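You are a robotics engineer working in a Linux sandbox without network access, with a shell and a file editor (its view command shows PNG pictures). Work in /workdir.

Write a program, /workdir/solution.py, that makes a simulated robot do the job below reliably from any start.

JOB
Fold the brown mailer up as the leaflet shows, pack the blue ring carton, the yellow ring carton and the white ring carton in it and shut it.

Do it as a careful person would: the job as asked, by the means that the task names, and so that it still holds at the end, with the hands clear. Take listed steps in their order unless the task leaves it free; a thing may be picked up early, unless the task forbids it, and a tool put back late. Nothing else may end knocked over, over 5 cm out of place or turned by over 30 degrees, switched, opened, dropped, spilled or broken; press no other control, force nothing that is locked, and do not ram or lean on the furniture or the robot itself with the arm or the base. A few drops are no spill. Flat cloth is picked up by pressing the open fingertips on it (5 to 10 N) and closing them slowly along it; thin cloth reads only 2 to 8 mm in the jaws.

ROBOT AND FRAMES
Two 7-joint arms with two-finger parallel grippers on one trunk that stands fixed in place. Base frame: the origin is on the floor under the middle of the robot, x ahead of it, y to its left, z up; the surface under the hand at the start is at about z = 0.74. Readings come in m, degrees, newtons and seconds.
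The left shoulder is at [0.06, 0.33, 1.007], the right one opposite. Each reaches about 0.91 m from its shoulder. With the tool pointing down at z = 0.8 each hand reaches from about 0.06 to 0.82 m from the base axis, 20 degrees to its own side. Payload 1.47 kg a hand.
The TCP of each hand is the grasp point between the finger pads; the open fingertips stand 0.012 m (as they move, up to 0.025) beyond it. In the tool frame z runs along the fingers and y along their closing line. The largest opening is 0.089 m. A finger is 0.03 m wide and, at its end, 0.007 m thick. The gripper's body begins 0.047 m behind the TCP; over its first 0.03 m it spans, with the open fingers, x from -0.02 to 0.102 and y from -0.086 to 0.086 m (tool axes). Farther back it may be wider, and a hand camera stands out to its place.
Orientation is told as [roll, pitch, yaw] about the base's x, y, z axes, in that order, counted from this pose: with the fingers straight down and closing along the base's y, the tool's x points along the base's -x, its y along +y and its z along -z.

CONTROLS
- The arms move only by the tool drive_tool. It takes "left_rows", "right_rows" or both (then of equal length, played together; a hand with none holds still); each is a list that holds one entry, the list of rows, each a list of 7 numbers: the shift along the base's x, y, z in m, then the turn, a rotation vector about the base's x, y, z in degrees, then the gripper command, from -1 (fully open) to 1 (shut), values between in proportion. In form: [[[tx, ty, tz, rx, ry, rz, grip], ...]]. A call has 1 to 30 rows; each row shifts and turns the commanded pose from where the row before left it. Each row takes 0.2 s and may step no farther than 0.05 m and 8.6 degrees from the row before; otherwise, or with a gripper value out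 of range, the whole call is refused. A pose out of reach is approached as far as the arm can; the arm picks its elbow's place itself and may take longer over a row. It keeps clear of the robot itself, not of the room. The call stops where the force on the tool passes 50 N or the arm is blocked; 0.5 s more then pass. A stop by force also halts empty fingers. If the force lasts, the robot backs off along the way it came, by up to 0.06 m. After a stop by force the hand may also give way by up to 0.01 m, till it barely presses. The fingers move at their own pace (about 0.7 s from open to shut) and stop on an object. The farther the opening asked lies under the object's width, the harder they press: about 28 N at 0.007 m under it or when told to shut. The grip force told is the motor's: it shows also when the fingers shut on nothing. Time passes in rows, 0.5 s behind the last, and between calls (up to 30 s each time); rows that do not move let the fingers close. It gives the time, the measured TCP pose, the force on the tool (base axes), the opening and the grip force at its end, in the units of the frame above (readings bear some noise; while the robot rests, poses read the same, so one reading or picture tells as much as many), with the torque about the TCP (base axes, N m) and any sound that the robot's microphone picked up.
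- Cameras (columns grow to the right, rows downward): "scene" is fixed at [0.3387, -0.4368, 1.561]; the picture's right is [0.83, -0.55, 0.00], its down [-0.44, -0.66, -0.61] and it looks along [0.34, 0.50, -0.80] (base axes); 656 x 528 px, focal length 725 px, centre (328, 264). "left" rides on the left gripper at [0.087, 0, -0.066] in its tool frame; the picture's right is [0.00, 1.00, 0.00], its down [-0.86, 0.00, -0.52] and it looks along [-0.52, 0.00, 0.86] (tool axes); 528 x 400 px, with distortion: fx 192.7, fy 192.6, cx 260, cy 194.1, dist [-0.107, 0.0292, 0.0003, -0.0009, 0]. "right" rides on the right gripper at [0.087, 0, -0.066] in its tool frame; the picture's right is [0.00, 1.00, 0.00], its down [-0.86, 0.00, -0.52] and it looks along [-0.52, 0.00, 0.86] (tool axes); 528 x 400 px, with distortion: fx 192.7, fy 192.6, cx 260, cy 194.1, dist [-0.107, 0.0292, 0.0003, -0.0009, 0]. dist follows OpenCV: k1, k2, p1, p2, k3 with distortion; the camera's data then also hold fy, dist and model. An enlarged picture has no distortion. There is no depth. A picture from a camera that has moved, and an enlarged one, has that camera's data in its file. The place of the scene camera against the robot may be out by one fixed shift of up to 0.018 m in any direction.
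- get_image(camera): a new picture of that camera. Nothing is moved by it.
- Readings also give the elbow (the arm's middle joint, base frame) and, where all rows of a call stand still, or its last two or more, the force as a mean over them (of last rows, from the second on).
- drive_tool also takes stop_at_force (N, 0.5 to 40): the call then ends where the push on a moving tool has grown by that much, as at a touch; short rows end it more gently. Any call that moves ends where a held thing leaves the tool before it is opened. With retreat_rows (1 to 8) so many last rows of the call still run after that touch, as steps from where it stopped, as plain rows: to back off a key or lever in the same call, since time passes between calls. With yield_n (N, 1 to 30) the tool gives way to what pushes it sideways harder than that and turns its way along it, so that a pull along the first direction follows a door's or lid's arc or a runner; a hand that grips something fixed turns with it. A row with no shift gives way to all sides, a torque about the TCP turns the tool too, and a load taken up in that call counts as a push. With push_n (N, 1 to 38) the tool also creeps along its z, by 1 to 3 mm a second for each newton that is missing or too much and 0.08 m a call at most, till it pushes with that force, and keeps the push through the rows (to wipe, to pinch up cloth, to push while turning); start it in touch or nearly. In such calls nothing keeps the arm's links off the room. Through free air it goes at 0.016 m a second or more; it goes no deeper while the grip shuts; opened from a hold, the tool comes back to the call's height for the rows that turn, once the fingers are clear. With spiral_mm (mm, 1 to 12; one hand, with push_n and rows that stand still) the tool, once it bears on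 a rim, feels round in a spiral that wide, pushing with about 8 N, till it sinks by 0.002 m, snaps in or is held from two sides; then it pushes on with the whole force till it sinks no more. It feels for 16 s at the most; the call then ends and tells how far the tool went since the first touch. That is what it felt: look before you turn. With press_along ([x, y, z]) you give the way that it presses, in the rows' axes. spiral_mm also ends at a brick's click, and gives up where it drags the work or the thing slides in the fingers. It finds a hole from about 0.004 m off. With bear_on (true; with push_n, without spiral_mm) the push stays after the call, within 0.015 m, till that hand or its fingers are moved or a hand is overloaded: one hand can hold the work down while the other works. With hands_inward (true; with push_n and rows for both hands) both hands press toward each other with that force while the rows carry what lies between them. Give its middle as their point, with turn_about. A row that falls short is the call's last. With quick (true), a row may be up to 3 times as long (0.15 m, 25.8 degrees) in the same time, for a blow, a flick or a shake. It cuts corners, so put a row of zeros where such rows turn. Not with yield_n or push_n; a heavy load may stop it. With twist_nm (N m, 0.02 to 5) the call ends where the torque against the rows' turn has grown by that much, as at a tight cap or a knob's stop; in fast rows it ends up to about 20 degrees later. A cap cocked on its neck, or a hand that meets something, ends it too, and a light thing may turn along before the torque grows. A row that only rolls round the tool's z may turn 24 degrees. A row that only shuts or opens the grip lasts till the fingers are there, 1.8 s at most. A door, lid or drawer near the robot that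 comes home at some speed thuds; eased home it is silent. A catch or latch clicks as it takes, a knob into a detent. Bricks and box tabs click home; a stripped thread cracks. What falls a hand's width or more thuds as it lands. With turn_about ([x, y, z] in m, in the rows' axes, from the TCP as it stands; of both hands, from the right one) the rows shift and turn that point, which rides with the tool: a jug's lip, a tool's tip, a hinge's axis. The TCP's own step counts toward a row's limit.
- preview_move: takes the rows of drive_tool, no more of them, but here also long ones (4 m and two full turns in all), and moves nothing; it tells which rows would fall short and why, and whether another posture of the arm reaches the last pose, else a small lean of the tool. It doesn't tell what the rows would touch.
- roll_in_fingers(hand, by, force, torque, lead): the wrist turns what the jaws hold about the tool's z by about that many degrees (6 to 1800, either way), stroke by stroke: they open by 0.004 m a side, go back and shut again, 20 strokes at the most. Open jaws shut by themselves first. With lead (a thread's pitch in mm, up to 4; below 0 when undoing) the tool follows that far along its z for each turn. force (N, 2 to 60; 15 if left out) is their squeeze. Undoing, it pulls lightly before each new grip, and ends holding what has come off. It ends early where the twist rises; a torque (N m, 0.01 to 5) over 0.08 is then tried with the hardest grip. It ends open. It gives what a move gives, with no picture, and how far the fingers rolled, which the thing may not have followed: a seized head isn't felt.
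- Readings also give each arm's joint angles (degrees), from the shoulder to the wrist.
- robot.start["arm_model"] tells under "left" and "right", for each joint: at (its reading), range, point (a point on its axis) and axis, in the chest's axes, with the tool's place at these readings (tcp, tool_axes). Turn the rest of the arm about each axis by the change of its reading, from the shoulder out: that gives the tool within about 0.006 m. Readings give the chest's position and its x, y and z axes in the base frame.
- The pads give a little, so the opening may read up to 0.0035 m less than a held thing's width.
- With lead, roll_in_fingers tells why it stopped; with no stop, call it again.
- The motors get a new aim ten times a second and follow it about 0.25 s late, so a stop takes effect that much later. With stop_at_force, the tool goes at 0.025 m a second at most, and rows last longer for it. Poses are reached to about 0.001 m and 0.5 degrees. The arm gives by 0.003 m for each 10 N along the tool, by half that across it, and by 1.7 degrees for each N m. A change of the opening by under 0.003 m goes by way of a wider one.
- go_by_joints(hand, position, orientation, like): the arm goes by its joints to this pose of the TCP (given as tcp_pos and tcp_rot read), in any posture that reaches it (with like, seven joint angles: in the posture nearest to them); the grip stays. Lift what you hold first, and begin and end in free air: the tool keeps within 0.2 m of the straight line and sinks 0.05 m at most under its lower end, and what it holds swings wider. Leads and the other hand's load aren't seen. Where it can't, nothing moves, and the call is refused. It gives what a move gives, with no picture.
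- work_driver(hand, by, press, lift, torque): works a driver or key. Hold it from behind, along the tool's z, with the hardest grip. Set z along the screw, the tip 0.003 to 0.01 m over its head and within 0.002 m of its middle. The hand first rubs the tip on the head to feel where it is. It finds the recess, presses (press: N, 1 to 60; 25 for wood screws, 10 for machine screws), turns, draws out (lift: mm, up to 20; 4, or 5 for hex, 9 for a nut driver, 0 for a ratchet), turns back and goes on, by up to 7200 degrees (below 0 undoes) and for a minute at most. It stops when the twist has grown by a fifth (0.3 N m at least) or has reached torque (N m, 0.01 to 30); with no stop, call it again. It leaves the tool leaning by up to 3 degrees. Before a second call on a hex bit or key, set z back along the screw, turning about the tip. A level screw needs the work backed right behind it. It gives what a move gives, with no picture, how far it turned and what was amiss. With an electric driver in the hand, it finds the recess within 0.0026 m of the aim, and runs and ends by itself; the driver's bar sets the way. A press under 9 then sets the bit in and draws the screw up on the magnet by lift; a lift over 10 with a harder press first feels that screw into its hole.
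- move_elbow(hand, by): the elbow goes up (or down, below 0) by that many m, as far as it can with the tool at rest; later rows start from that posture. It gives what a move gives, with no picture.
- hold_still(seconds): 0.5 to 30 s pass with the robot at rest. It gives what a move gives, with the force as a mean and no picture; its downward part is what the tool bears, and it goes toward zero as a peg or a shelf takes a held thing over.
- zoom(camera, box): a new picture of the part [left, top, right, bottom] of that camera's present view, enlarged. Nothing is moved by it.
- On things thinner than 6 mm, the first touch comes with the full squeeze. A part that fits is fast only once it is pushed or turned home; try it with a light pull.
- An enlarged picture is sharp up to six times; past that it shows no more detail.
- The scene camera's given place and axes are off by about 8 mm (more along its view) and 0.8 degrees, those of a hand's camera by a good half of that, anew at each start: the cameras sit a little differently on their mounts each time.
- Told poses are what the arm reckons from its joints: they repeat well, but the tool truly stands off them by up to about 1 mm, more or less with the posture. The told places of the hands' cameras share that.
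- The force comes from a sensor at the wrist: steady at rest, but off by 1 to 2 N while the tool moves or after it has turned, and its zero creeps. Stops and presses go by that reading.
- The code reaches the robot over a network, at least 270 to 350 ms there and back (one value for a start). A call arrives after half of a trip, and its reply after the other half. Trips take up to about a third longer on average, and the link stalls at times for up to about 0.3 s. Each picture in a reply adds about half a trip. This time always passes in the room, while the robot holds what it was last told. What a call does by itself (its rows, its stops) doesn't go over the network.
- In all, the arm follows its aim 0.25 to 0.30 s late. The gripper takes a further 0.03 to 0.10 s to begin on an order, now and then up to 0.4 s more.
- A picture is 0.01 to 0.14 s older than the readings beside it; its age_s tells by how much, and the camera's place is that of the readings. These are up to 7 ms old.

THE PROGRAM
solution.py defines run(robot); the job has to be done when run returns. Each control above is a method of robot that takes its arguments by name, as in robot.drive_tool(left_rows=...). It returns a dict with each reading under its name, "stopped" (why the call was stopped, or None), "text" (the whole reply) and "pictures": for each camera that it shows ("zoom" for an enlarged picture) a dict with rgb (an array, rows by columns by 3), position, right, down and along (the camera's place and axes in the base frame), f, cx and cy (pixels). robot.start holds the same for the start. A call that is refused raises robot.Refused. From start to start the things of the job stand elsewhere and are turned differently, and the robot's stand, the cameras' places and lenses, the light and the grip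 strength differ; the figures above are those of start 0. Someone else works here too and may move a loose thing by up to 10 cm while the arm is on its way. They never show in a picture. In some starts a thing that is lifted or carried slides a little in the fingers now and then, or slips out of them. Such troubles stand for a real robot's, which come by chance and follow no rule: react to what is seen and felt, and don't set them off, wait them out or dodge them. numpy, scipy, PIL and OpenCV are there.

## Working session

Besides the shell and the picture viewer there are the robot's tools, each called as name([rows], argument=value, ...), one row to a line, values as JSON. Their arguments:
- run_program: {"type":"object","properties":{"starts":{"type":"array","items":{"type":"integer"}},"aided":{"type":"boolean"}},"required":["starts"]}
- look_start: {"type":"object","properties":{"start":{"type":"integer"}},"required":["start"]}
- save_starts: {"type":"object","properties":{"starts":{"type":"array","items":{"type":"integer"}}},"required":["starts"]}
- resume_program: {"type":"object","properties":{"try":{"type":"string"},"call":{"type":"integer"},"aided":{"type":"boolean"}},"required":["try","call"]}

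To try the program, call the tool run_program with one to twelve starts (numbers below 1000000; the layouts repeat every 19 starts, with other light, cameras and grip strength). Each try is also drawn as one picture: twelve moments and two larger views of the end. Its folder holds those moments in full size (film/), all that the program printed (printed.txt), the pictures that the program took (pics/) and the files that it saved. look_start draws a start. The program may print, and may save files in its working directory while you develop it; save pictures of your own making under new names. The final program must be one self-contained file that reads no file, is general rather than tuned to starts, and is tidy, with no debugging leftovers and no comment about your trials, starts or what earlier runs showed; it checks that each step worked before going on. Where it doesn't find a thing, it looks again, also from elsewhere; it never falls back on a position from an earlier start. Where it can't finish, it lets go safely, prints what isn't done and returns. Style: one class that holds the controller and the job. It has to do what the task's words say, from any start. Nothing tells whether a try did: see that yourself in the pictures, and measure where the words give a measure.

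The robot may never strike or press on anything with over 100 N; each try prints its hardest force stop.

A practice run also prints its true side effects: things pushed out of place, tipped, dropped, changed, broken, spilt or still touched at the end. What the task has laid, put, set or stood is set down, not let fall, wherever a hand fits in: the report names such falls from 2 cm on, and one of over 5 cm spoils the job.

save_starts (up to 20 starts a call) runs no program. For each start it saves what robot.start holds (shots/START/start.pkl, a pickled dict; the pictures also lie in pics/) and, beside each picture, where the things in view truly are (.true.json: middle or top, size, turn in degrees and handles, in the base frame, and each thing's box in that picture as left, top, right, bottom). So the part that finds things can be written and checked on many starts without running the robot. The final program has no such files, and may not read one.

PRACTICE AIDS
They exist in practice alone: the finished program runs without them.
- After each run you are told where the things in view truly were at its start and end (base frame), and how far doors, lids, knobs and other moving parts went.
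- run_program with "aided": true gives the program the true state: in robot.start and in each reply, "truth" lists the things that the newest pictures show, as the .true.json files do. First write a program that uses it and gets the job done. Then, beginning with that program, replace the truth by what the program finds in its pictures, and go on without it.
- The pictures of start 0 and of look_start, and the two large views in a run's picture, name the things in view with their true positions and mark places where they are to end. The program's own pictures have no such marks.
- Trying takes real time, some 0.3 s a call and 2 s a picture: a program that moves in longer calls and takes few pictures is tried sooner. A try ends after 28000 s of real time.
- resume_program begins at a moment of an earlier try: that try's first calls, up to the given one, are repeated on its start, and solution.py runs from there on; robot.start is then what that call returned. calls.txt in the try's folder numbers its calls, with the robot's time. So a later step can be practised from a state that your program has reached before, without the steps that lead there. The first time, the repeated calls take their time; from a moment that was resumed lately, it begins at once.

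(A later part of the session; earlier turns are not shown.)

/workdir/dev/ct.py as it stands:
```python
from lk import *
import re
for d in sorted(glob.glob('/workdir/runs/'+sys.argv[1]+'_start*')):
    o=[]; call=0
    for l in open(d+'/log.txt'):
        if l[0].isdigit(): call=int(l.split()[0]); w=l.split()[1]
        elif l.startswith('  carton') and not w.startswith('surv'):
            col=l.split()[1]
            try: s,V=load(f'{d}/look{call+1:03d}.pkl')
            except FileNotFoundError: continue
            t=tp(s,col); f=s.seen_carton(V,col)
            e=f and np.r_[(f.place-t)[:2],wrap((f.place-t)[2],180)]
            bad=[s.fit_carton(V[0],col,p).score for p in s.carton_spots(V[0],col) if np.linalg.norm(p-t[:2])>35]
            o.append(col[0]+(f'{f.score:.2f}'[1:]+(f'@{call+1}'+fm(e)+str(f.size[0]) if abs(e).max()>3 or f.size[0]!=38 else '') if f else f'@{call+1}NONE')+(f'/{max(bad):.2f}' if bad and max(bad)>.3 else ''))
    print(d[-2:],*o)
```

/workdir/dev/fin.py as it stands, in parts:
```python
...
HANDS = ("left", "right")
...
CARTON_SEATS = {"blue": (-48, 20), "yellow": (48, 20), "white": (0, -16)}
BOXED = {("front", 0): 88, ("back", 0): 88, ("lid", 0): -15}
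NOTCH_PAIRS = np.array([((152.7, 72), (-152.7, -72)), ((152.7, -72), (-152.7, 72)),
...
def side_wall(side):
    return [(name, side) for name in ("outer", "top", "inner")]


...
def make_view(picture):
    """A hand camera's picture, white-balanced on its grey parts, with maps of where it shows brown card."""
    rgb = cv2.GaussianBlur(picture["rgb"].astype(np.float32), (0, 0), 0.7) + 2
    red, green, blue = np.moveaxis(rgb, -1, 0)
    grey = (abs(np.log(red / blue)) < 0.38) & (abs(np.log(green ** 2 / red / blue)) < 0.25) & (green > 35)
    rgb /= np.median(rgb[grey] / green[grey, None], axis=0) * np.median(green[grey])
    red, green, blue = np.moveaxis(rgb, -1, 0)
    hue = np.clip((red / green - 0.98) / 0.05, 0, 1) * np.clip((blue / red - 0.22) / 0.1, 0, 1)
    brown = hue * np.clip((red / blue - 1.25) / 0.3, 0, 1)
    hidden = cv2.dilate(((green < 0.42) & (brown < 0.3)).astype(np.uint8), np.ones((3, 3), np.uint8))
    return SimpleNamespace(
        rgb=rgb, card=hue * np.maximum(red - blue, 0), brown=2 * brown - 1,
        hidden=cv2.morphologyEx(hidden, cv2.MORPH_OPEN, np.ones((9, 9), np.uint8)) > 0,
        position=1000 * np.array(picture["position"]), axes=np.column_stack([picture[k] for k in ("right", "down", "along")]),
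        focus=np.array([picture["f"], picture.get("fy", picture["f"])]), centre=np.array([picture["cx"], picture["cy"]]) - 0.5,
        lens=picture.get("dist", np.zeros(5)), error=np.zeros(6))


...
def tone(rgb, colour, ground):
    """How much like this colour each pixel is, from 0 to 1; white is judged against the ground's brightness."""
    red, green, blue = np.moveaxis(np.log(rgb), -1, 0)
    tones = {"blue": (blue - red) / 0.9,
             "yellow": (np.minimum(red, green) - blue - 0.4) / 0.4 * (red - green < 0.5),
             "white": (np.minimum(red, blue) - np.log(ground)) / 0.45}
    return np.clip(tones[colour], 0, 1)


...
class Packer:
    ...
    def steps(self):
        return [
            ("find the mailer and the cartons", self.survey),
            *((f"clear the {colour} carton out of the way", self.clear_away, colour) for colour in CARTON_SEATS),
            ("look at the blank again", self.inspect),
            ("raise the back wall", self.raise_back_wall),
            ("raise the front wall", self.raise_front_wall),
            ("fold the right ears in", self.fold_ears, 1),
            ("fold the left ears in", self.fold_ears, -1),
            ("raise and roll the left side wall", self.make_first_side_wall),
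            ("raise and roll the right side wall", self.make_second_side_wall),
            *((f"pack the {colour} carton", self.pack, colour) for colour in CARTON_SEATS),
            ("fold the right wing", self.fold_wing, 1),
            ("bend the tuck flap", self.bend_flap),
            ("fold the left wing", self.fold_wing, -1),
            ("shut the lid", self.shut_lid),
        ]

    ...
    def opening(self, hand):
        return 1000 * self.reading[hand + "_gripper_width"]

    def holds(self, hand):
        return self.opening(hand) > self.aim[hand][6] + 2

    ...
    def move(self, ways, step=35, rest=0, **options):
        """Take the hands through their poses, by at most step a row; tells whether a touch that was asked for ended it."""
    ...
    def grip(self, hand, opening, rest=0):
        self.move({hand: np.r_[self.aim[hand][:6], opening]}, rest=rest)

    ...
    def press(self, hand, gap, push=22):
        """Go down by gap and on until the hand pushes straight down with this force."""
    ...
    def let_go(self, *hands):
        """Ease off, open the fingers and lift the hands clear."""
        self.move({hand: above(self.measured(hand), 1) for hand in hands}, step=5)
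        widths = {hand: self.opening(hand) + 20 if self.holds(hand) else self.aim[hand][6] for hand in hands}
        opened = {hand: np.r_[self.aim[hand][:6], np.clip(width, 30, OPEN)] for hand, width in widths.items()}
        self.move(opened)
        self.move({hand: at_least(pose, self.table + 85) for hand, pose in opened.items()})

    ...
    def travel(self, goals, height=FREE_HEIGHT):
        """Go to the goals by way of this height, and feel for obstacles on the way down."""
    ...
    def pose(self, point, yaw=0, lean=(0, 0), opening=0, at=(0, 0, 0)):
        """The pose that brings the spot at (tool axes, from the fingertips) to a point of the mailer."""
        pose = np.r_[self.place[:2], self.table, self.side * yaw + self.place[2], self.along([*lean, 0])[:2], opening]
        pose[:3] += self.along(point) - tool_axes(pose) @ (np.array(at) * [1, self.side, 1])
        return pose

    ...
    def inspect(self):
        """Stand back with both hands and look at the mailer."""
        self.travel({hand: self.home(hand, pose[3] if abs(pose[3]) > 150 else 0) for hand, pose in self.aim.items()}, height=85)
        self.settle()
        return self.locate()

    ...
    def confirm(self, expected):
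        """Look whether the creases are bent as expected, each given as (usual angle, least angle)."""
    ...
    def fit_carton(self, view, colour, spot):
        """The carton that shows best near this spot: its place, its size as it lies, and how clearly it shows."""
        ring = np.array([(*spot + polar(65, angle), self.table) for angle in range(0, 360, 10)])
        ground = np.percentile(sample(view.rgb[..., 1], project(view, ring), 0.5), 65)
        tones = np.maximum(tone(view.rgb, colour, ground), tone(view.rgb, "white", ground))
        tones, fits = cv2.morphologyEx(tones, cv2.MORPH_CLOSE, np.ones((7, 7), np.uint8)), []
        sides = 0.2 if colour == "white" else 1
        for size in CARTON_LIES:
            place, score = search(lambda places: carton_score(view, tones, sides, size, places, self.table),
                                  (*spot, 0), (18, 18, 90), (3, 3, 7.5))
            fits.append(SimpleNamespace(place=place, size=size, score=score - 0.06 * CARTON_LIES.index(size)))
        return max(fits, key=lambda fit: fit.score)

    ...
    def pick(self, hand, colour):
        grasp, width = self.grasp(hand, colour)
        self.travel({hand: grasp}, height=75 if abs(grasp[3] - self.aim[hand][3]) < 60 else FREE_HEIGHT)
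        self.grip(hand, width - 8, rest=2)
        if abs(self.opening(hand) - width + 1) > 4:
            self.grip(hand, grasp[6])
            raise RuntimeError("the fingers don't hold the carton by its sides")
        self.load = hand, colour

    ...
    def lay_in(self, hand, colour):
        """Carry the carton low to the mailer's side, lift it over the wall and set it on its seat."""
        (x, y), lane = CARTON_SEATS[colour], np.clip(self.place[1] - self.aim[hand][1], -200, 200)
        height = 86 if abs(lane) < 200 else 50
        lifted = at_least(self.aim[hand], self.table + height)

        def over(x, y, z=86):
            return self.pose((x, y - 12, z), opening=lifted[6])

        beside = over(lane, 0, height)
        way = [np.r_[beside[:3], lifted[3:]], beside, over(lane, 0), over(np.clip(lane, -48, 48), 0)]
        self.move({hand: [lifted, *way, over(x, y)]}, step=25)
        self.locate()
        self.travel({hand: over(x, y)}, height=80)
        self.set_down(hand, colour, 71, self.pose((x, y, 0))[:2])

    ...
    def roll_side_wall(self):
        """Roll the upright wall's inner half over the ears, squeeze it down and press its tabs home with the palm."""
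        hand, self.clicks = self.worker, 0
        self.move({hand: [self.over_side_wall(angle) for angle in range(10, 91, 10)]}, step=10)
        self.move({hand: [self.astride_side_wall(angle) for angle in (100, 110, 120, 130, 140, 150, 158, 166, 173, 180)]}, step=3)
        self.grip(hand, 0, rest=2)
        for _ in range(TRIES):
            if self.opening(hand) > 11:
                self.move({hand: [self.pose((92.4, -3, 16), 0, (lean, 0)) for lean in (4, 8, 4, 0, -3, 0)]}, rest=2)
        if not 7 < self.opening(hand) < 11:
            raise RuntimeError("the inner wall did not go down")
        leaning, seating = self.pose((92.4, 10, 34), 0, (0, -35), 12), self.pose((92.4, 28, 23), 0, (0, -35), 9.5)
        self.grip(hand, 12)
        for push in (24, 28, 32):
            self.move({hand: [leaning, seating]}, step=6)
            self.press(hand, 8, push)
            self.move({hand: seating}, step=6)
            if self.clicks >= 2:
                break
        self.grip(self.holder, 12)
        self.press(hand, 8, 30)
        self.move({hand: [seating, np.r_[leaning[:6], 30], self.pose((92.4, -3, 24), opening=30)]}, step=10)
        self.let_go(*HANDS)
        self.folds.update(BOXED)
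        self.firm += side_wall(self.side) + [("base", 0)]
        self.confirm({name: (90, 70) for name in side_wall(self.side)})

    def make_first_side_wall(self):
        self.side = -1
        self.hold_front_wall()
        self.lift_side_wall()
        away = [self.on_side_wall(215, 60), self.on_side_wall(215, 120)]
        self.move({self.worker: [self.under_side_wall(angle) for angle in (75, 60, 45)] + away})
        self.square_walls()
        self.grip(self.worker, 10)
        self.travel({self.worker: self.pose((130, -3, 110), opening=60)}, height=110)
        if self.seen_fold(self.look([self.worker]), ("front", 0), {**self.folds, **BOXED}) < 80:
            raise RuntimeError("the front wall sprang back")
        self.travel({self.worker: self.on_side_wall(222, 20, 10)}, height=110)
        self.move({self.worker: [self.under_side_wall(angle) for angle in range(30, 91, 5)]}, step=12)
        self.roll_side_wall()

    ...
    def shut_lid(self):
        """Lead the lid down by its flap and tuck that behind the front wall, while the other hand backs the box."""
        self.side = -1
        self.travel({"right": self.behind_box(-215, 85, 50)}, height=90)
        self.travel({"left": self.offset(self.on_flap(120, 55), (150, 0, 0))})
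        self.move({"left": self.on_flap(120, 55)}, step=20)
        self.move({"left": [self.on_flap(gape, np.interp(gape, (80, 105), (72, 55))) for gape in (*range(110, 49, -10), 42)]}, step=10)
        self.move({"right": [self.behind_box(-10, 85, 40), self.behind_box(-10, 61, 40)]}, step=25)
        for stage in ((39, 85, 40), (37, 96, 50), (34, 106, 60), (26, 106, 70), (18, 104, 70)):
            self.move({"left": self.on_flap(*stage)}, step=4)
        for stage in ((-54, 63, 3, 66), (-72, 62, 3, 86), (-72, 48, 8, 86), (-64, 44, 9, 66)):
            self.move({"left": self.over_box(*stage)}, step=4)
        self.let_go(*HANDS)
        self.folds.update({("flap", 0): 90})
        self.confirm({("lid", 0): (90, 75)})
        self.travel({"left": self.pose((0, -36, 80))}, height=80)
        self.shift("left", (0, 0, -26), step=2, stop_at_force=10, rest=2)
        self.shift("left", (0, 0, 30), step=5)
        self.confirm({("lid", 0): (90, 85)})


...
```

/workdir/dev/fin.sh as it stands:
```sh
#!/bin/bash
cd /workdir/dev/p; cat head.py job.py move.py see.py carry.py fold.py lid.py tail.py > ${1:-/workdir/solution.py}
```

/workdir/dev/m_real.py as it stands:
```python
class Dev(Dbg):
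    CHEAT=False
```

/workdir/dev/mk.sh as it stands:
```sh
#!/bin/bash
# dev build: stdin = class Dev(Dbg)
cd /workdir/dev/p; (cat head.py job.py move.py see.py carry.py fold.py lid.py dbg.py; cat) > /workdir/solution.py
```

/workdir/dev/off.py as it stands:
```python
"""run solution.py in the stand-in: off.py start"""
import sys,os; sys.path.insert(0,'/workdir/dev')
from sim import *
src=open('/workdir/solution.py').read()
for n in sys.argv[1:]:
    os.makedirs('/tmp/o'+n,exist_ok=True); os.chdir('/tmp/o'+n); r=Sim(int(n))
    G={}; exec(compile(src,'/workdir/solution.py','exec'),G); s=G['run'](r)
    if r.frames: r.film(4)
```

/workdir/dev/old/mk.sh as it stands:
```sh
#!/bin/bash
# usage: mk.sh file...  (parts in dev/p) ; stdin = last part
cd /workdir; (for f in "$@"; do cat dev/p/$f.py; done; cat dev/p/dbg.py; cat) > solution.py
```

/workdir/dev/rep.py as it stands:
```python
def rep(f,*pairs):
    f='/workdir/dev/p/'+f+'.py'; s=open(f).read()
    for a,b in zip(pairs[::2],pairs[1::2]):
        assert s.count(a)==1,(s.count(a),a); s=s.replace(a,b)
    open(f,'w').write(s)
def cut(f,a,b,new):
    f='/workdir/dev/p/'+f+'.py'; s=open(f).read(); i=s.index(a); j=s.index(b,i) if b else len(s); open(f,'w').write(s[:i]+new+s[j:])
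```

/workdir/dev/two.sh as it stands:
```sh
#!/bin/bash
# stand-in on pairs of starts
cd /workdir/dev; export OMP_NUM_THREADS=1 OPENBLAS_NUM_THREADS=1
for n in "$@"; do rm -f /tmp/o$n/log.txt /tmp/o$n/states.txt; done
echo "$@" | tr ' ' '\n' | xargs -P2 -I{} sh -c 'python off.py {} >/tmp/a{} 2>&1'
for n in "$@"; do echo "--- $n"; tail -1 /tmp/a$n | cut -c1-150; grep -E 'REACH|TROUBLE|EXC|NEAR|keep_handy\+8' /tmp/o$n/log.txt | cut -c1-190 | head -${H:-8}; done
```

```bash
cd /workdir/dev; export OMP_NUM_THREADS=1 OPENBLAS_NUM_THREADS=1; python - <<'E'
from rep import *
cut('head','    red, green, blue = np.moveaxis(np.log(rgb), -1, 0)\n    tones','    return np.clip(tones','''    red, green, blue = np.moveaxis(rgb, -1, 0)
    tones = {"blue": (np.log(blue / red) - 0.1) / 0.5,
             "yellow": (0.97 - (red + blue) / 2 / green) / 0.08 * (red > green),
             "white": np.log(np.minimum(red, blue) / ground) / 0.45}
''')
E
./fin.sh /workdir/dev/fin.py; (python ct.py 037 > /tmp/c1 & sleep 3; python ct.py 035 >/tmp/c2; wait); cat /tmp/c1 /tmp/c2
```

```text
t0 b.88 b.86 y.82 y.83 w.76 w.77 b.80 b.70 y.80 y.52@323(-2 6 -0)28 w.77 w.65
t1 b.88 b.88 b.89 b.83 y.81 y.90 w.77 w.78 b.77 b.73 y.88 y.59 w.86 w.94
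12 b.84 b.82 y.76 y.85 w.83 b.79 b.72 y.84 y.52@334(-1 4 -0)28/0.45 w.79 w.79 w.75
14 b.91 b.83 y.83 y.89 w.78 w.78 b.79 b.72 y.90 y.87 y.89 y.61 w.79 w.65
17 b.85 b.87 y.82 y.90 w.84 w.82 b.86 b.76 y.88 y.59 w.81 w.89 w.81 w.91
18 b.82 b.83 y.87 y.91 w.81 w.75 b.85 b.76 y.85 y.58/0.30 w.76 w.76
t2 y.87 y.90
t3 y.80 y.81 b.81 b.82 b.79 b.73 y.83 y.52@271(2 3 1)38/0.41 w.81 w.75 w.80 w.86
t4 b.92 b.88 y.83 y.86 b.89 b.86 y.88 y.62 w.80 w.77@284(3 1 0)38
t5 b.81 b.79 y.82 y.86 w.85 w.80/0.32 b.79 b.74 y.89 y.62 w.81 w.93
t6 b.81 b.80 y.87 y.86 y.87 y.86 w.69 w@297NONE
t8 b.79 b.79 y.76 y.81 w.85 w.80 b.75 b.72@403(3 -1 0)38 y.84 y.55/0.34 w.79 w.85@443(3 -1 0)38
t1 b.88 b.80 y.80 y.85
10 b.87 b.86 y.79 y.88 w.79 w.83 b.82 b.81 y.82 y.57@381(4 1 2)38 w.79 w.56
11 b.86 b.84 y.85 y.85 w.72 w.84 b.83 b.75@256(3 2 0)38 y.83 y.62 w.76 w.60@296(3 1 1)38/0.34
13 b.87 b.77 y.83 y.82 b.79 b.74@413(3 4 2)38 y.84 y.60@433(2 3 1)38/0.41 w.78 w.72
14 b.90 b.80 y.84 y.86
15 b.88 b.89 b.87 b.88 b.78 y.86 y.87 w.83 w.86 b.82 b.76 y.90 y.67 w.77@351(2 3 0)38 w.72
16 b.88 b.82 y.76 y.79 w.82/0.36 w.85
t4 b.91 b.87 y.87 y.84
t6 b.82 b.81 y.84 y.81 w.67 w.76
t7 y.76 y.81 w.80 w.80 b.79 b.73@257(5 -2 -0)38 y.83 y.50@277(3 2 1)38/0.31 w.81 w.68
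t8 b.80 b.76 y.76 y.82 w.85 w.80 w.85 w.87 b.73 b.72@330(3 -1 -0)38 y.78 y.53@350(2 -1 -3)38 w.77 w.61@370(3 -0 0)38
t9 b.84 b.78 y.80 y.85 w.81 w.83 b.82 b@297NONE b.88 b.90 b.75@327(3 0 1)38 y.85 y.59@347(3 1 4)38 w.79 w.58
```

```bash
cd /workdir/dev; export OMP_NUM_THREADS=1 OPENBLAS_NUM_THREADS=1; python - <<'E'
from rep import *
rep('head','''"white": np.log(np.minimum(red, blue) / ground) / 0.45}''','''"white": np.log(np.minimum(red, blue) / ground) / 0.45 * (blue > 0.7 * red)}''',
'''(0.97 - (red + blue) / 2 / green) / 0.08''','''(0.99 - (red + blue + 0.04) / 2 / green) / 0.08''')
rep('see','score - 0.06 * CARTON','score - 0.08 * CARTON')
rep('carry','''        if abs(self.opening(hand) - width + 1) > 4:''','''        if not self.holds(hand) or min(abs(self.opening(hand) - side + 1) for side in self.cartons[colour].size) > 4:''')
E
./fin.sh /workdir/dev/fin.py; (python ct.py 037 > /tmp/c1 & sleep 3; python ct.py 035 >/tmp/c2; wait); cat /tmp/c1 /tmp/c2 | sed -E 's/ [byw]\.[789][0-9]( |$)/ /g;s/ [byw]\.[789][0-9]( |$)/ /g'
```

```text
t0 y.87 b.70 y.64 w.65
t1 b.83 w.78 y.73 
12 y.87 y.88 y.62@334(3 -1 -4)38 
14 y.92 b.72 y.77 w.65
17 y.92 b.76 w.89 
18 y.93 b.76 w.76
t2 
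t3 b.82 y.64 w.86
t4 y.89 y.80 w.77@284(3 1 0)38
t5 y.89 w.80/0.32 y.74 
t6 y.89 w.69 w@297NONE
t8 y.84 b.72@403(3 -1 0)38 y.72@423(4 -0 0)38 w.85@443(3 -1 0)38
t1 y.90
10 y.90 b.81 y.76@381(3 -1 -0)38 w.56
11 y.91 b.75@256(3 2 0)38 w.60@296(3 1 1)38/0.34
13 y.84 b.74@413(3 4 2)38 w.72
14 y.89
15 b.88 w.83 y.91 w.77@351(2 3 0)38 
16 y.84 w.82/0.36 
t4 y.88
t6 y.84 w.67 
t7 w.80 b.73@257(5 -2 -0)38 y.63@277(4 -2 -2)38 w.68
t8 y.86 w.87 b.72@330(3 -1 -0)38 y.66@350(3 -0 -3)38 w.61@370(3 -0 0)38
t9 y.91 b@297NONE b.75@327(3 0 1)38 y.74@347(4 -0 1)38 w.58
```

```bash
cd /workdir/dev; grep -ohE '^[0-9]+ [a-z_]+|\[[a-z][^]]*\]' /workdir/runs/03[57]_start*/log.txt | awk '/^\[/{print w,$0;next}{w=$2}' | sort | uniq -c; python - <<'E'
from rep import *
cut('fold','        leaning, seating = ','    def make_first_side_wall','''        self.seat_side_wall()
        self.folds.update(BOXED)
        self.firm += side_wall(self.side) + [("base", 0)]
        self.confirm({name: (90, 70) for name in side_wall(self.side)})

    def seat_side_wall(self):
        """With the fingers astride the rolled wall, press it down with the palm, last with the other hand's grip eased."""
        hand = self.worker
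        leaning, seating = self.pose((92.4, 10, 34), 0, (0, -35), 12), self.pose((92.4, 28, 23), 0, (0, -35), 9.5)
        self.grip(hand, 12)
        for push in (24, 28, 32):
            self.move({hand: [leaning, seating]}, step=6)
            self.press(hand, 8, push)
            self.move({hand: seating}, step=6)
            if self.clicks >= 2:
                break
        self.grip(self.holder, 12)
        self.press(hand, 8, 30)
        self.move({hand: [seating, np.r_[leaning[:6], 30], self.pose((92.4, -3, 24), opening=30)]}, step=10)
        self.let_go(*HANDS)

    def latch_side_wall(self):
        if not self.clicks:
            self.travel({self.worker: self.pose((92.4, -3, 24), opening=30)}, height=80)
            self.seat_side_wall()
            self.inspect()
        if not self.clicks:
            raise RuntimeError("the tabs were not heard to click")

''')
rep('fold','squeeze it down and press its tabs home with the palm.','squeeze it down and seat it.')
rep('job','''self.make_first_side_wall),
''','''self.make_first_side_wall),
            ("click the left wall's tabs home", self.latch_side_wall),
''','''self.make_second_side_wall),
''','''self.make_second_side_wall),
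            ("click the right wall's tabs home", self.latch_side_wall),
''')
rep('head','''BOXED = {("front", 0): 88, ("back", 0): 88, ("lid", 0): -15}''','''BOXED = {("front", 0): 88, ("back", 0): 88, ("lid", 0): -15, **dict.fromkeys(itertools.product(("front ear", "back ear"), (-1, 1)), 90)}''')
rep('lid','(0, 0, -26), step=2','(0, 0, -27), step=2')
E
./mk.sh < m_real.py; ./two.sh 16 1 2 6; for n in 16 1 2 6; do tail -1 /tmp/o$n/log.txt; done
```

```text
     37 roll_side_wall [click, click]
--- 16
The mailer is packed and shut.
--- 1
The mailer is packed and shut.
10 pick+2:travel t27 L(-299 102 12)f(0 0 0)w63.9  !NEAR-flask/leftpouter=-22 flask/leftpouter=0
96 keep_handy+8 t228 L(-55 -58 24)f(0 0 0)w2.9 M(0 0 2)0/0 
246 lay_in+11 t560 L(48 8 86)f(0 0 0)w37.8 M(0 0 2)0/0 y(490 -47 827 -1 3)  !NEAR-flask/leftmouter=-23 flask/leftmouter=0
--- 2
The mailer is packed and shut.
200 pick+2:travel t452 L(-335 30 12)f(0 0 0)w63.9  !NEAR-flask/leftmouter=-23 flask/leftmouter=0
--- 6
The mailer is packed and shut.
FOLDS {'F': 85, 'B': 91, 'lid': 91, 'tuck': 88, 'Lfe': 90, 'Lbe': 90, 'Lo': 90, 'Lt': 90, 'Li': 90, 'Lw': 93, 'Rfe': 90, 'Rbe': 90, 'Ro': 90, 'Rt': 90, 'Ri': 90, 'Rw': 92}
FOLDS {'F': 85, 'B': 91, 'lid': 91, 'tuck': 88, 'Lfe': 90, 'Lbe': 90, 'Lo': 90, 'Lt': 90, 'Li': 90, 'Lw': 93, 'Rfe': 90, 'Rbe': 90, 'Ro': 90, 'Rt': 90, 'Ri': 90, 'Rw': 92}
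FOLDS {'F': 85, 'B': 91, 'lid': 91, 'tuck': 88, 'Lfe': 90, 'Lbe': 90, 'Lo': 90, 'Lt': 90, 'Li': 90, 'Lw': 93, 'Rfe': 90, 'Rbe': 90, 'Ro': 90, 'Rt': 90, 'Ri': 90, 'Rw': 92}
FOLDS {'F': 85, 'B': 91, 'lid': 91, 'tuck': 88, 'Lfe': 90, 'Lbe': 90, 'Lo': 90, 'Lt': 90, 'Li': 90, 'Lw': 93, 'Rfe': 90, 'Rbe': 90, 'Ro': 90, 'Rt': 90, 'Ri': 90, 'Rw': 92}
```

```bash
cd /workdir/dev; python - <<'E'
from rep import *
rep('carry','way = [np.r_[beside[:3], lifted[3:]], beside,','way = [np.r_[lifted[0], beside[1], lifted[2:]], beside,')
E
./mk.sh < m_real.py; ./two.sh 1 3
```

```text
--- 1
The mailer is packed and shut.
10 pick+2:travel t27 L(-299 102 12)f(0 0 0)w63.9  !NEAR-flask/leftpouter=-22 flask/leftpouter=0
96 keep_handy+8 t228 L(-55 -58 24)f(0 0 0)w2.9 M(0 0 2)0/0 
--- 3
Not done: clear the blue carton out of the way; clear the yellow carton out of the way; clear the white carton out of the way; look at the blank again
TROUBLE the fingers don't hold the carton by its sides
TROUBLE the fingers don't hold the carton by its sides
TROUBLE the fingers don't hold the carton by its sides
TROUBLE the fingers don't hold the carton by its sides
TROUBLE the fingers don't hold the carton by its sides
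```

run_program(starts=[40,44,45,47,48,49,51,53,54,58,60,62], aided=true)

```text
start 40: the program ran to its end; ended at 880 s after 385 calls; force stops 0; side effects: none; picture: runs/038_start40/film.png
truly, at the start (base frame, m): brown mailer middle [0.593, -0.113, 0.741], turned -127.0 degrees; blue ring carton middle [0.501, 0.346, 0.754], turned 47.0 degrees; brown mailer inside top [0.597, -0.115, 0.743], turned -127.0 degrees; yellow ring carton middle [0.633, 0.158, 0.754], turned 147.0 degrees; white ring carton middle [0.475, -0.361, 0.754], turned -4.0 degrees; brown mailer right front ear middle [0.456, -0.157, 0.741], turned to -0.0 degrees (shut 90.0, open 0.0); brown mailer right wall top middle [0.501, -0.237, 0.741], turned to 0.0 degrees (shut 90.0, open 0.0); brown mailer right inner wall middle [0.483, -0.261, 0.741], turned to 0.0 degrees (shut 90.0, open 0.0); brown mailer right outer wall middle [0.52, -0.212, 0.741], turned to -0.0 degrees (shut 90.0, open 0.0); brown mailer front wall middle [0.525, -0.062, 0.741], turned to 0.0 degrees (shut 90.0, open 0.0); brown mailer right back ear middle [0.59, -0.257, 0.741], turned to 0.0 degrees (shut 90.0, open 0.0); brown mailer left front ear middle [0.596, 0.032, 0.741], turned to -0.0 degrees (shut 90.0, open 0.0); brown mailer back wall middle [0.662, -0.164, 0.741], turned to -0.0 degrees (shut 90.0, open 0.0); brown mailer right lid wing middle [0.667, -0.298, 0.741], turned to 0.0 degrees (shut 90.0, open 0.0); steel flask middle [0.615, 0.455, 0.807], turned -90.0 degrees; brown mailer left outer wall middle [0.667, -0.014, 0.741], turned to -0.0 degrees (shut 90.0, open 0.0)
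truly, at the end (base frame, m): brown mailer middle [0.458, -0.267, 0.797], turned -11.0 degrees; yellow ring carton middle [0.448, 0.425, 0.754], turned 180.0 degrees; white ring carton middle [0.475, -0.361, 0.754], turned -4.0 degrees; brown mailer right front ear middle [0.553, -0.266, 0.836], turned to 89.5 degrees (shut 90.0, open 0.0); brown mailer right wall top middle [0.56, -0.232, 0.809], turned to 91.3 degrees (shut 90.0, open 0.0); brown mailer front wall middle [0.461, -0.254, 0.861], turned to 87.2 degrees (shut 90.0, open 0.0); brown mailer right outer wall middle [0.558, -0.259, 0.803], turned to 89.5 degrees (shut 90.0, open 0.0); steel flask middle [0.615, 0.455, 0.807], turned -90.0 degrees; brown mailer right lid wing middle [0.585, -0.165, 0.75], turned to 8.5 degrees (shut 90.0, open 0.0); brown mailer lid middle [0.482, -0.147, 0.747], turned to -13.5 degrees (shut 90.0, open 0.0); brown mailer back wall middle [0.466, -0.228, 0.746], turned to 87.2 degrees (shut 90.0, open 0.0); brown mailer left wall top middle [0.378, -0.197, 0.809], turned to 90.5 degrees (shut 90.0, open 0.0); brown mailer left inner wall middle [0.376, -0.223, 0.803], turned to 88.8 degrees (shut 90.0, open 0.0); brown mailer left outer wall middle [0.369, -0.222, 0.803], turned to 89.5 degrees (shut 90.0, open 0.0); brown mailer tuck flap middle [0.497, -0.069, 0.743], turned to 1.2 degrees (shut 90.0, open 0.0); brown mailer left lid wing middle [0.379, -0.126, 0.747], turned to -1.1 degrees (shut 90.0, open 0.0)
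truly, parts that move: brown mailer right front ear turns from 90 (shut) to 0 (open) degrees: -0 at the start, -0 to 165 on the way, 89.5 at the end; brown mailer right wall top turns from 90 (shut) to 0 (open) degrees: 0 at the start, 0 to 92.5 on the way, 91.3 at the end; brown mailer right inner wall turns from 90 (shut) to 0 (open) degrees: 0 at the start, 0 to 109 on the way, 88 at the end; brown mailer right outer wall turns from 90 (shut) to 0 (open) degrees: -0 at the start, -0 to 90.4 on the way, 89.5 at the end; brown mailer front wall turns from 90 (shut) to 0 (open) degrees: 0 at the start, -2.9 to 133.9 on the way, 87.2 at the end; brown mailer right back ear turns from 90 (shut) to 0 (open) degrees: 0 at the start, -27.9 to 155.3 on the way, 89.5 at the end; brown mailer left front ear turns from 90 (shut) to 0 (open) degrees: -0 at the start, -0 to 160.7 on the way, 89.5 at the end; brown mailer back wall turns from 90 (shut) to 0 (open) degrees: -0 at the start, -0.1 to 147 on the way, 87.2 at the end
Could not pack the blue carton: left hand out of reach, approached as far as the arm can
While letting go: left hand out of reach, approached as far as the arm can
Could not pack the blue carton: the fingers missed the front wall
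Could not pack the blue carton: left hand out of reach, approached as far as the arm can
Could not pack the blue carton: the mailer is not to be seen as it should be
Could not pack the blue carton: the mailer is not to be seen as it should be
Not done: pack the blue carton; pack the yellow carton; pack the white carton; fold the right wing; bend the tuck flap; fold the left wing; shut the lid

start 44: the program ran to its end; ended at 951 s after 448 calls; force stops 0; side effects: none; picture: runs/038_start44/film.png
truly, at the start (base frame, m): brown mailer middle [0.59, 0.048, 0.741], turned 55.0 degrees; blue ring carton middle [0.7, 0.361, 0.754], turned -113.0 degrees; brown mailer inside top [0.586, 0.05, 0.743], turned 55.0 degrees; yellow ring carton middle [0.53, 0.318, 0.754], turned 27.0 degrees; white ring carton middle [0.583, -0.233, 0.754], turned -174.0 degrees; brown mailer left inner wall middle [0.485, -0.104, 0.741], turned to 0.0 degrees (shut 90.0, open 0.0); brown mailer left wall top middle [0.502, -0.079, 0.741], turned to 0.0 degrees (shut 90.0, open 0.0); brown mailer left outer wall middle [0.52, -0.054, 0.741], turned to -0.0 degrees (shut 90.0, open 0.0); brown mailer left back ear middle [0.454, -0.002, 0.741], turned to 0.0 degrees (shut 90.0, open 0.0); brown mailer left front ear middle [0.592, -0.097, 0.741], turned to -0.0 degrees (shut 90.0, open 0.0); brown mailer left lid wing middle [0.391, 0.058, 0.741], turned to 0.0 degrees (shut 90.0, open 0.0); brown mailer back wall middle [0.52, 0.096, 0.741], turned to -0.0 degrees (shut 90.0, open 0.0); brown mailer tuck flap middle [0.385, 0.189, 0.741], turned to -0.0 degrees (shut 90.0, open 0.0); brown mailer front wall middle [0.659, 0.0, 0.741], turned to 0.0 degrees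 (shut 90.0, open 0.0); brown mailer lid middle [0.451, 0.143, 0.741], turned to -0.0 degrees (shut 90.0, open 0.0); brown mailer right lid wing middle [0.509, 0.23, 0.741], turned to 0.0 degrees (shut 90.0, open 0.0)
truly, at the end (base frame, m): brown mailer middle [0.607, 0.241, 0.741], turned -105.0 degrees; blue ring carton middle [0.634, 0.274, 0.757], turned 79.0 degrees; brown mailer inside top [0.611, 0.24, 0.743], turned -105.0 degrees; yellow ring carton middle [0.611, 0.181, 0.757], turned -102.0 degrees; white ring carton middle [0.588, 0.23, 0.757], turned -100.0 degrees; brown mailer right front ear middle [0.55, 0.16, 0.77], turned to 89.5 degrees (shut 90.0, open 0.0); brown mailer right lid wing middle [0.599, 0.155, 0.839], turned to 89.3 degrees (shut 90.0, open 0.0); brown mailer right wall top middle [0.584, 0.151, 0.797], turned to 87.8 degrees (shut 90.0, open 0.0); brown mailer right inner wall middle [0.585, 0.155, 0.77], turned to 91.5 degrees (shut 90.0, open 0.0); brown mailer right outer wall middle [0.583, 0.148, 0.769], turned to 89.5 degrees (shut 90.0, open 0.0); brown mailer front wall middle [0.549, 0.256, 0.769], turned to 85.1 degrees (shut 90.0, open 0.0); brown mailer tuck flap middle [0.592, 0.245, 0.902], turned to 52.2 degrees (shut 90.0, open 0.0); brown mailer lid middle [0.638, 0.232, 0.847], turned to 24.5 degrees (shut 90.0, open 0.0); brown mailer left lid wing middle [0.642, 0.319, 0.839], turned to 88.4 degrees (shut 90.0, open 0.0); brown mailer left wall top middle [0.631, 0.33, 0.797], turned to 88.1 degrees (shut 90.0, open 0.0); brown mailer left front ear middle [0.598, 0.339, 0.77], turned to 89.5 degrees (shut 90.0, open 0.0)
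truly, parts that move: brown mailer left inner wall turns from 90 (shut) to 0 (open) degrees: 0 at the start, 0 to 110.1 on the way, 91.2 at the end; brown mailer left wall top turns from 90 (shut) to 0 (open) degrees: 0 at the start, 0 to 91.6 on the way, 88.1 at the end; brown mailer left outer wall turns from 90 (shut) to 0 (open) degrees: -0 at the start, -0 to 90.4 on the way, 89.5 at the end; brown mailer left back ear turns from 90 (shut) to 0 (open) degrees: 0 at the start, -6.6 to 157.3 on the way, 89.5 at the end; brown mailer left front ear turns from 90 (shut) to 0 (open) degrees: -0 at the start, -0 to 159.8 on the way, 89.5 at the end; brown mailer left lid wing turns from 90 (shut) to 0 (open) degrees: 0 at the start, 0 to 171.1 on the way, 88.4 at the end; brown mailer back wall turns from 90 (shut) to 0 (open) degrees: -0 at the start, -0.2 to 143.6 on the way, 91.4 at the end; brown mailer tuck flap turns from 90 (shut) to 0 (open) degrees: -0 at the start, -0 to 103.8 on the way, 52.2 at the end
Could not shut the lid: right hand out of reach, approached as far as the arm can
While letting go: right hand out of reach, approached as far as the arm can
Could not shut the lid: something is in the way of the hand
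Could not shut the lid: something is in the way of the hand
Could not shut the lid: something is in the way of the hand
Could not shut the lid: something is in the way of the hand
Not done: shut the lid

start 45: the program ran to its end; ended at 924 s after 427 calls; force stops 0; side effects: none; picture: runs/038_start45/film.png
truly, at the start (base frame, m): brown mailer middle [0.566, 0.217, 0.741], turned -121.0 degrees; blue ring carton middle [0.553, 0.499, 0.754], turned -3.0 degrees; brown mailer inside top [0.569, 0.215, 0.743], turned -121.0 degrees; yellow ring carton middle [0.759, 0.316, 0.754], turned 150.0 degrees; white ring carton middle [0.695, -0.135, 0.754], turned 137.0 degrees; brown mailer right inner wall middle [0.47, 0.059, 0.741], turned to 0.0 degrees (shut 90.0, open 0.0); brown mailer right wall top middle [0.486, 0.085, 0.741], turned to 0.0 degrees (shut 90.0, open 0.0); brown mailer left front ear middle [0.555, 0.361, 0.741], turned to -0.0 degrees (shut 90.0, open 0.0); brown mailer right outer wall middle [0.502, 0.112, 0.741], turned to -0.0 degrees (shut 90.0, open 0.0); brown mailer right back ear middle [0.576, 0.073, 0.741], turned to 0.0 degrees (shut 90.0, open 0.0); brown mailer right front ear middle [0.433, 0.16, 0.741], turned to -0.0 degrees (shut 90.0, open 0.0); brown mailer left wall top middle [0.645, 0.35, 0.741], turned to 0.0 degrees (shut 90.0, open 0.0); brown mailer left outer wall middle [0.629, 0.323, 0.741], turned to -0.0 degrees (shut 90.0, open 0.0); brown mailer front wall middle [0.493, 0.261, 0.741], turned to 0.0 degrees (shut 90.0, open 0.0); brown mailer left inner wall middle [0.661, 0.376, 0.741], turned to 0.0 degrees (shut 90.0, open 0.0); steel flask middle [0.665, 0.605, 0.807],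 turned -90.0 degrees
truly, at the end (base frame, m): brown mailer right wall top middle [0.542, 0.0, 0.797], turned to 84.2 degrees (shut 90.0, open 0.0); brown mailer left wall top middle [0.547, 0.185, 0.797], turned to 75.1 degrees (shut 90.0, open 0.0); brown mailer right outer wall middle [0.542, -0.004, 0.769], turned to 89.5 degrees (shut 90.0, open 0.0); brown mailer right front ear middle [0.509, 0.0, 0.769], turned to 89.5 degrees (shut 90.0, open 0.0); brown mailer right lid wing middle [0.542, 0.008, 0.774], turned to 89.8 degrees (shut 90.0, open 0.0); brown mailer right inner wall middle [0.543, 0.003, 0.77], turned to 95.0 degrees (shut 90.0, open 0.0); brown mailer left front ear middle [0.513, 0.186, 0.769], turned to 89.5 degrees (shut 90.0, open 0.0); brown mailer left outer wall middle [0.547, 0.188, 0.769], turned to 89.7 degrees (shut 90.0, open 0.0); brown mailer left inner wall middle [0.546, 0.181, 0.771], turned to 103.9 degrees (shut 90.0, open 0.0); brown mailer left lid wing middle [0.546, 0.177, 0.774], turned to 89.4 degrees (shut 90.0, open 0.0); brown mailer lid middle [0.545, 0.092, 0.794], turned to 91.0 degrees (shut 90.0, open 0.0); brown mailer front wall middle [0.486, 0.094, 0.769], turned to 87.8 degrees (shut 90.0, open 0.0); brown mailer tuck flap middle [0.49, 0.094, 0.768], turned to 88.5 degrees (shut 90.0, open 0.0); brown mailer back wall middle [0.601, 0.091, 0.769], turned to 91.4 degrees (shut 90.0, open 0.0); steel flask middle [0.665, 0.605, 0.807], turned -90.0 degrees
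truly, parts that move: brown mailer right inner wall turns from 90 (shut) to 0 (open) degrees: 0 at the start, 0 to 101.1 on the way, 95 at the end; brown mailer right wall top turns from 90 (shut) to 0 (open) degrees: 0 at the start, 0 to 87.6 on the way, 84.2 at the end; brown mailer left front ear turns from 90 (shut) to 0 (open) degrees: -0 at the start, -4.6 to 167.2 on the way, 89.5 at the end; brown mailer right outer wall turns from 90 (shut) to 0 (open) degrees: -0 at the start, -0 to 90.5 on the way, 89.5 at the end; brown mailer right back ear turns from 90 (shut) to 0 (open) degrees: 0 at the start, -21.4 to 155.5 on the way, 89.5 at the end; brown mailer right front ear turns from 90 (shut) to 0 (open) degrees: -0 at the start, -4.6 to 161.7 on the way, 89.5 at the end; brown mailer left wall top turns from 90 (shut) to 0 (open) degrees: 0 at the start, 0 to 80.1 on the way, 75.1 at the end; brown mailer left outer wall turns from 90 (shut) to 0 (open) degrees: -0 at the start, -0 to 90.4 on the way, 89.7 at the end
Could not pack the white carton: stopped in row 12 (right hand): the held thing left the tool; the commanded pose is now the measured one
The mailer is packed and shut.

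start 47: the program ran to its end; ended at 967 s after 444 calls; force stops 0; side effects: none; picture: runs/038_start47/film.png
truly, at the start (base frame, m): brown mailer middle [0.613, -0.125, 0.741], turned 131.0 degrees; blue ring carton middle [0.454, 0.315, 0.754], turned -16.0 degrees; brown mailer inside top [0.61, -0.128, 0.743], turned 131.0 degrees; yellow ring carton middle [0.6, 0.251, 0.754], turned -44.0 degrees; white ring carton middle [0.595, -0.439, 0.754], turned 4.0 degrees; brown mailer back wall middle [0.549, -0.181, 0.741], turned to -0.0 degrees (shut 90.0, open 0.0); brown mailer left back ear middle [0.627, -0.269, 0.741], turned to 0.0 degrees (shut 90.0, open 0.0); brown mailer left lid wing middle [0.553, -0.316, 0.741], turned to 0.0 degrees (shut 90.0, open 0.0); brown mailer lid middle [0.486, -0.236, 0.741], turned to -0.0 degrees (shut 90.0, open 0.0); brown mailer left outer wall middle [0.694, -0.219, 0.741], turned to -0.0 degrees (shut 90.0, open 0.0); brown mailer left wall top middle [0.714, -0.242, 0.741], turned to 0.0 degrees (shut 90.0, open 0.0); brown mailer left inner wall middle [0.734, -0.265, 0.741], turned to 0.0 degrees (shut 90.0, open 0.0); brown mailer tuck flap middle [0.426, -0.288, 0.741], turned to -0.0 degrees (shut 90.0, open 0.0); brown mailer right back ear middle [0.473, -0.091, 0.741], turned to 0.0 degrees (shut 90.0, open 0.0); brown mailer right lid wing middle [0.417, -0.157, 0.741], turned to 0.0 degrees (shut 90.0, open 0.0); brown mailer front wall middle [0.677, -0.07, 0.741], turned to 0.0 degrees (shut 90.0, open 0.0)
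truly, at the end (base frame, m): brown mailer inside top [0.493, 0.001, 0.743], turned -87.0 degrees; brown mailer right wall top middle [0.493, -0.091, 0.797], turned to 89.5 degrees (shut 90.0, open 0.0); brown mailer left wall top middle [0.484, 0.094, 0.797], turned to 88.2 degrees (shut 90.0, open 0.0); brown mailer right outer wall middle [0.493, -0.095, 0.769], turned to 89.5 degrees (shut 90.0, open 0.0); brown mailer right lid wing middle [0.493, -0.083, 0.774], turned to 89.6 degrees (shut 90.0, open 0.0); brown mailer right inner wall middle [0.493, -0.088, 0.77], turned to 89.8 degrees (shut 90.0, open 0.0); brown mailer left outer wall middle [0.484, 0.097, 0.769], turned to 89.5 degrees (shut 90.0, open 0.0); brown mailer left lid wing middle [0.484, 0.086, 0.774], turned to 88.9 degrees (shut 90.0, open 0.0); brown mailer left inner wall middle [0.484, 0.09, 0.77], turned to 91.1 degrees (shut 90.0, open 0.0); brown mailer lid middle [0.489, 0.001, 0.794], turned to 91.0 degrees (shut 90.0, open 0.0); brown mailer front wall middle [0.431, -0.002, 0.769], turned to 89.0 degrees (shut 90.0, open 0.0); brown mailer tuck flap middle [0.434, -0.002, 0.768], turned to 88.5 degrees (shut 90.0, open 0.0); brown mailer back wall middle [0.545, 0.004, 0.769], turned to 91.4 degrees (shut 90.0, open 0.0); steel flask middle [0.615, 0.405, 0.807], turned -90.0 degrees
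truly, parts that move: brown mailer back wall turns from 90 (shut) to 0 (open) degrees: -0 at the start, -0.1 to 147 on the way, 91.4 at the end; brown mailer left back ear turns from 90 (shut) to 0 (open) degrees: 0 at the start, -27.9 to 159.2 on the way, 89.5 at the end; brown mailer left lid wing turns from 90 (shut) to 0 (open) degrees: 0 at the start, -0.2 to 169.9 on the way, 88.9 at the end; brown mailer lid turns from 90 (shut) to 0 (open) degrees: -0 at the start, -37.7 to 91 on the way, 91 at the end; brown mailer left outer wall turns from 90 (shut) to 0 (open) degrees: -0 at the start, -0 to 90.4 on the way, 89.5 at the end; brown mailer left wall top turns from 90 (shut) to 0 (open) degrees: 0 at the start, 0 to 91 on the way, 88.2 at the end; brown mailer left inner wall turns from 90 (shut) to 0 (open) degrees: 0 at the start, 0 to 107 on the way, 91.1 at the end; brown mailer tuck flap turns from 90 (shut) to 0 (open) degrees: -0 at the start, -0 to 103.9 on the way, 88.5 at the end
Could not clear the blue carton out of the way: the fingers don't hold the carton by its sides
The mailer is packed and shut.

start 48: the program ran to its end; ended at 914 s after 411 calls; force stops 0; side effects: none; picture: runs/038_start48/film.png
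truly, at the start (base frame, m): brown mailer middle [0.555, 0.104, 0.741], turned -87.0 degrees; blue ring carton middle [0.788, 0.429, 0.754], turned 7.0 degrees; brown mailer inside top [0.559, 0.104, 0.743], turned -87.0 degrees; yellow ring carton middle [0.699, 0.334, 0.754], turned 130.0 degrees; white ring carton middle [0.665, -0.198, 0.754], turned 48.0 degrees; brown mailer right front ear middle [0.477, -0.018, 0.741], turned to -0.0 degrees (shut 90.0, open 0.0); brown mailer right inner wall middle [0.564, -0.08, 0.741], turned to 0.0 degrees (shut 90.0, open 0.0); brown mailer right wall top middle [0.563, -0.05, 0.741], turned to 0.0 degrees (shut 90.0, open 0.0); brown mailer right outer wall middle [0.561, -0.019, 0.741], turned to -0.0 degrees (shut 90.0, open 0.0); steel flask middle [0.665, 0.555, 0.807], turned -90.0 degrees; brown mailer left inner wall middle [0.545, 0.289, 0.741], turned to 0.0 degrees (shut 90.0, open 0.0); brown mailer front wall middle [0.47, 0.1, 0.741], turned to 0.0 degrees (shut 90.0, open 0.0); brown mailer right back ear middle [0.644, -0.009, 0.741], turned to 0.0 degrees (shut 90.0, open 0.0); brown mailer left wall top middle [0.547, 0.258, 0.741], turned to 0.0 degrees (shut 90.0, open 0.0); brown mailer left outer wall middle [0.548, 0.228, 0.741], turned to -0.0 degrees (shut 90.0, open 0.0); brown mailer left front ear middle [0.465, 0.217, 0.741], turned to -0.0 degrees (shut 90.0, open 0.0)
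truly, at the end (base frame, m): brown mailer right wall top middle [0.529, -0.007, 0.797], turned to 86.1 degrees (shut 90.0, open 0.0); brown mailer left wall top middle [0.533, 0.178, 0.797], turned to 88.7 degrees (shut 90.0, open 0.0); brown mailer right outer wall middle [0.529, -0.01, 0.769], turned to 89.5 degrees (shut 90.0, open 0.0); brown mailer right front ear middle [0.496, -0.006, 0.769], turned to 89.5 degrees (shut 90.0, open 0.0); brown mailer right lid wing middle [0.529, 0.001, 0.774], turned to 89.5 degrees (shut 90.0, open 0.0); brown mailer right inner wall middle [0.529, -0.003, 0.77], turned to 93.1 degrees (shut 90.0, open 0.0); brown mailer left front ear middle [0.5, 0.179, 0.769], turned to 89.5 degrees (shut 90.0, open 0.0); brown mailer left outer wall middle [0.533, 0.182, 0.769], turned to 89.5 degrees (shut 90.0, open 0.0); brown mailer left lid wing middle [0.533, 0.17, 0.774], turned to 90.0 degrees (shut 90.0, open 0.0); brown mailer left inner wall middle [0.533, 0.175, 0.77], turned to 90.5 degrees (shut 90.0, open 0.0); brown mailer lid middle [0.532, 0.086, 0.794], turned to 91.0 degrees (shut 90.0, open 0.0); brown mailer front wall middle [0.472, 0.087, 0.769], turned to 87.1 degrees (shut 90.0, open 0.0); brown mailer tuck flap middle [0.476, 0.087, 0.768], turned to 88.5 degrees (shut 90.0, open 0.0); brown mailer back wall middle [0.588, 0.084, 0.769], turned to 91.4 degrees (shut 90.0, open 0.0); steel flask middle [0.665, 0.555, 0.807], turned -90.0 degrees
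truly, parts that move: brown mailer right front ear turns from 90 (shut) to 0 (open) degrees: -0 at the start, -4.4 to 161.8 on the way, 89.5 at the end; brown mailer right inner wall turns from 90 (shut) to 0 (open) degrees: 0 at the start, 0 to 107.7 on the way, 93.1 at the end; brown mailer right wall top turns from 90 (shut) to 0 (open) degrees: 0 at the start, 0 to 98.3 on the way, 86.1 at the end; brown mailer right outer wall turns from 90 (shut) to 0 (open) degrees: -0 at the start, -0 to 90.5 on the way, 89.5 at the end; brown mailer left inner wall turns from 90 (shut) to 0 (open) degrees: 0 at the start, 0 to 106.5 on the way, 90.5 at the end; brown mailer front wall turns from 90 (shut) to 0 (open) degrees: 0 at the start, -3.1 to 137.2 on the way, 87.1 at the end; brown mailer right back ear turns from 90 (shut) to 0 (open) degrees: 0 at the start, -20.8 to 155.6 on the way, 89.5 at the end; brown mailer left wall top turns from 90 (shut) to 0 (open) degrees: 0 at the start, 0 to 91.1 on the way, 88.7 at the end
The mailer is packed and shut.

start 49: the program ran to its end; ended at 992 s after 446 calls; force stops 0; side effects: none; picture: runs/038_start49/film.png
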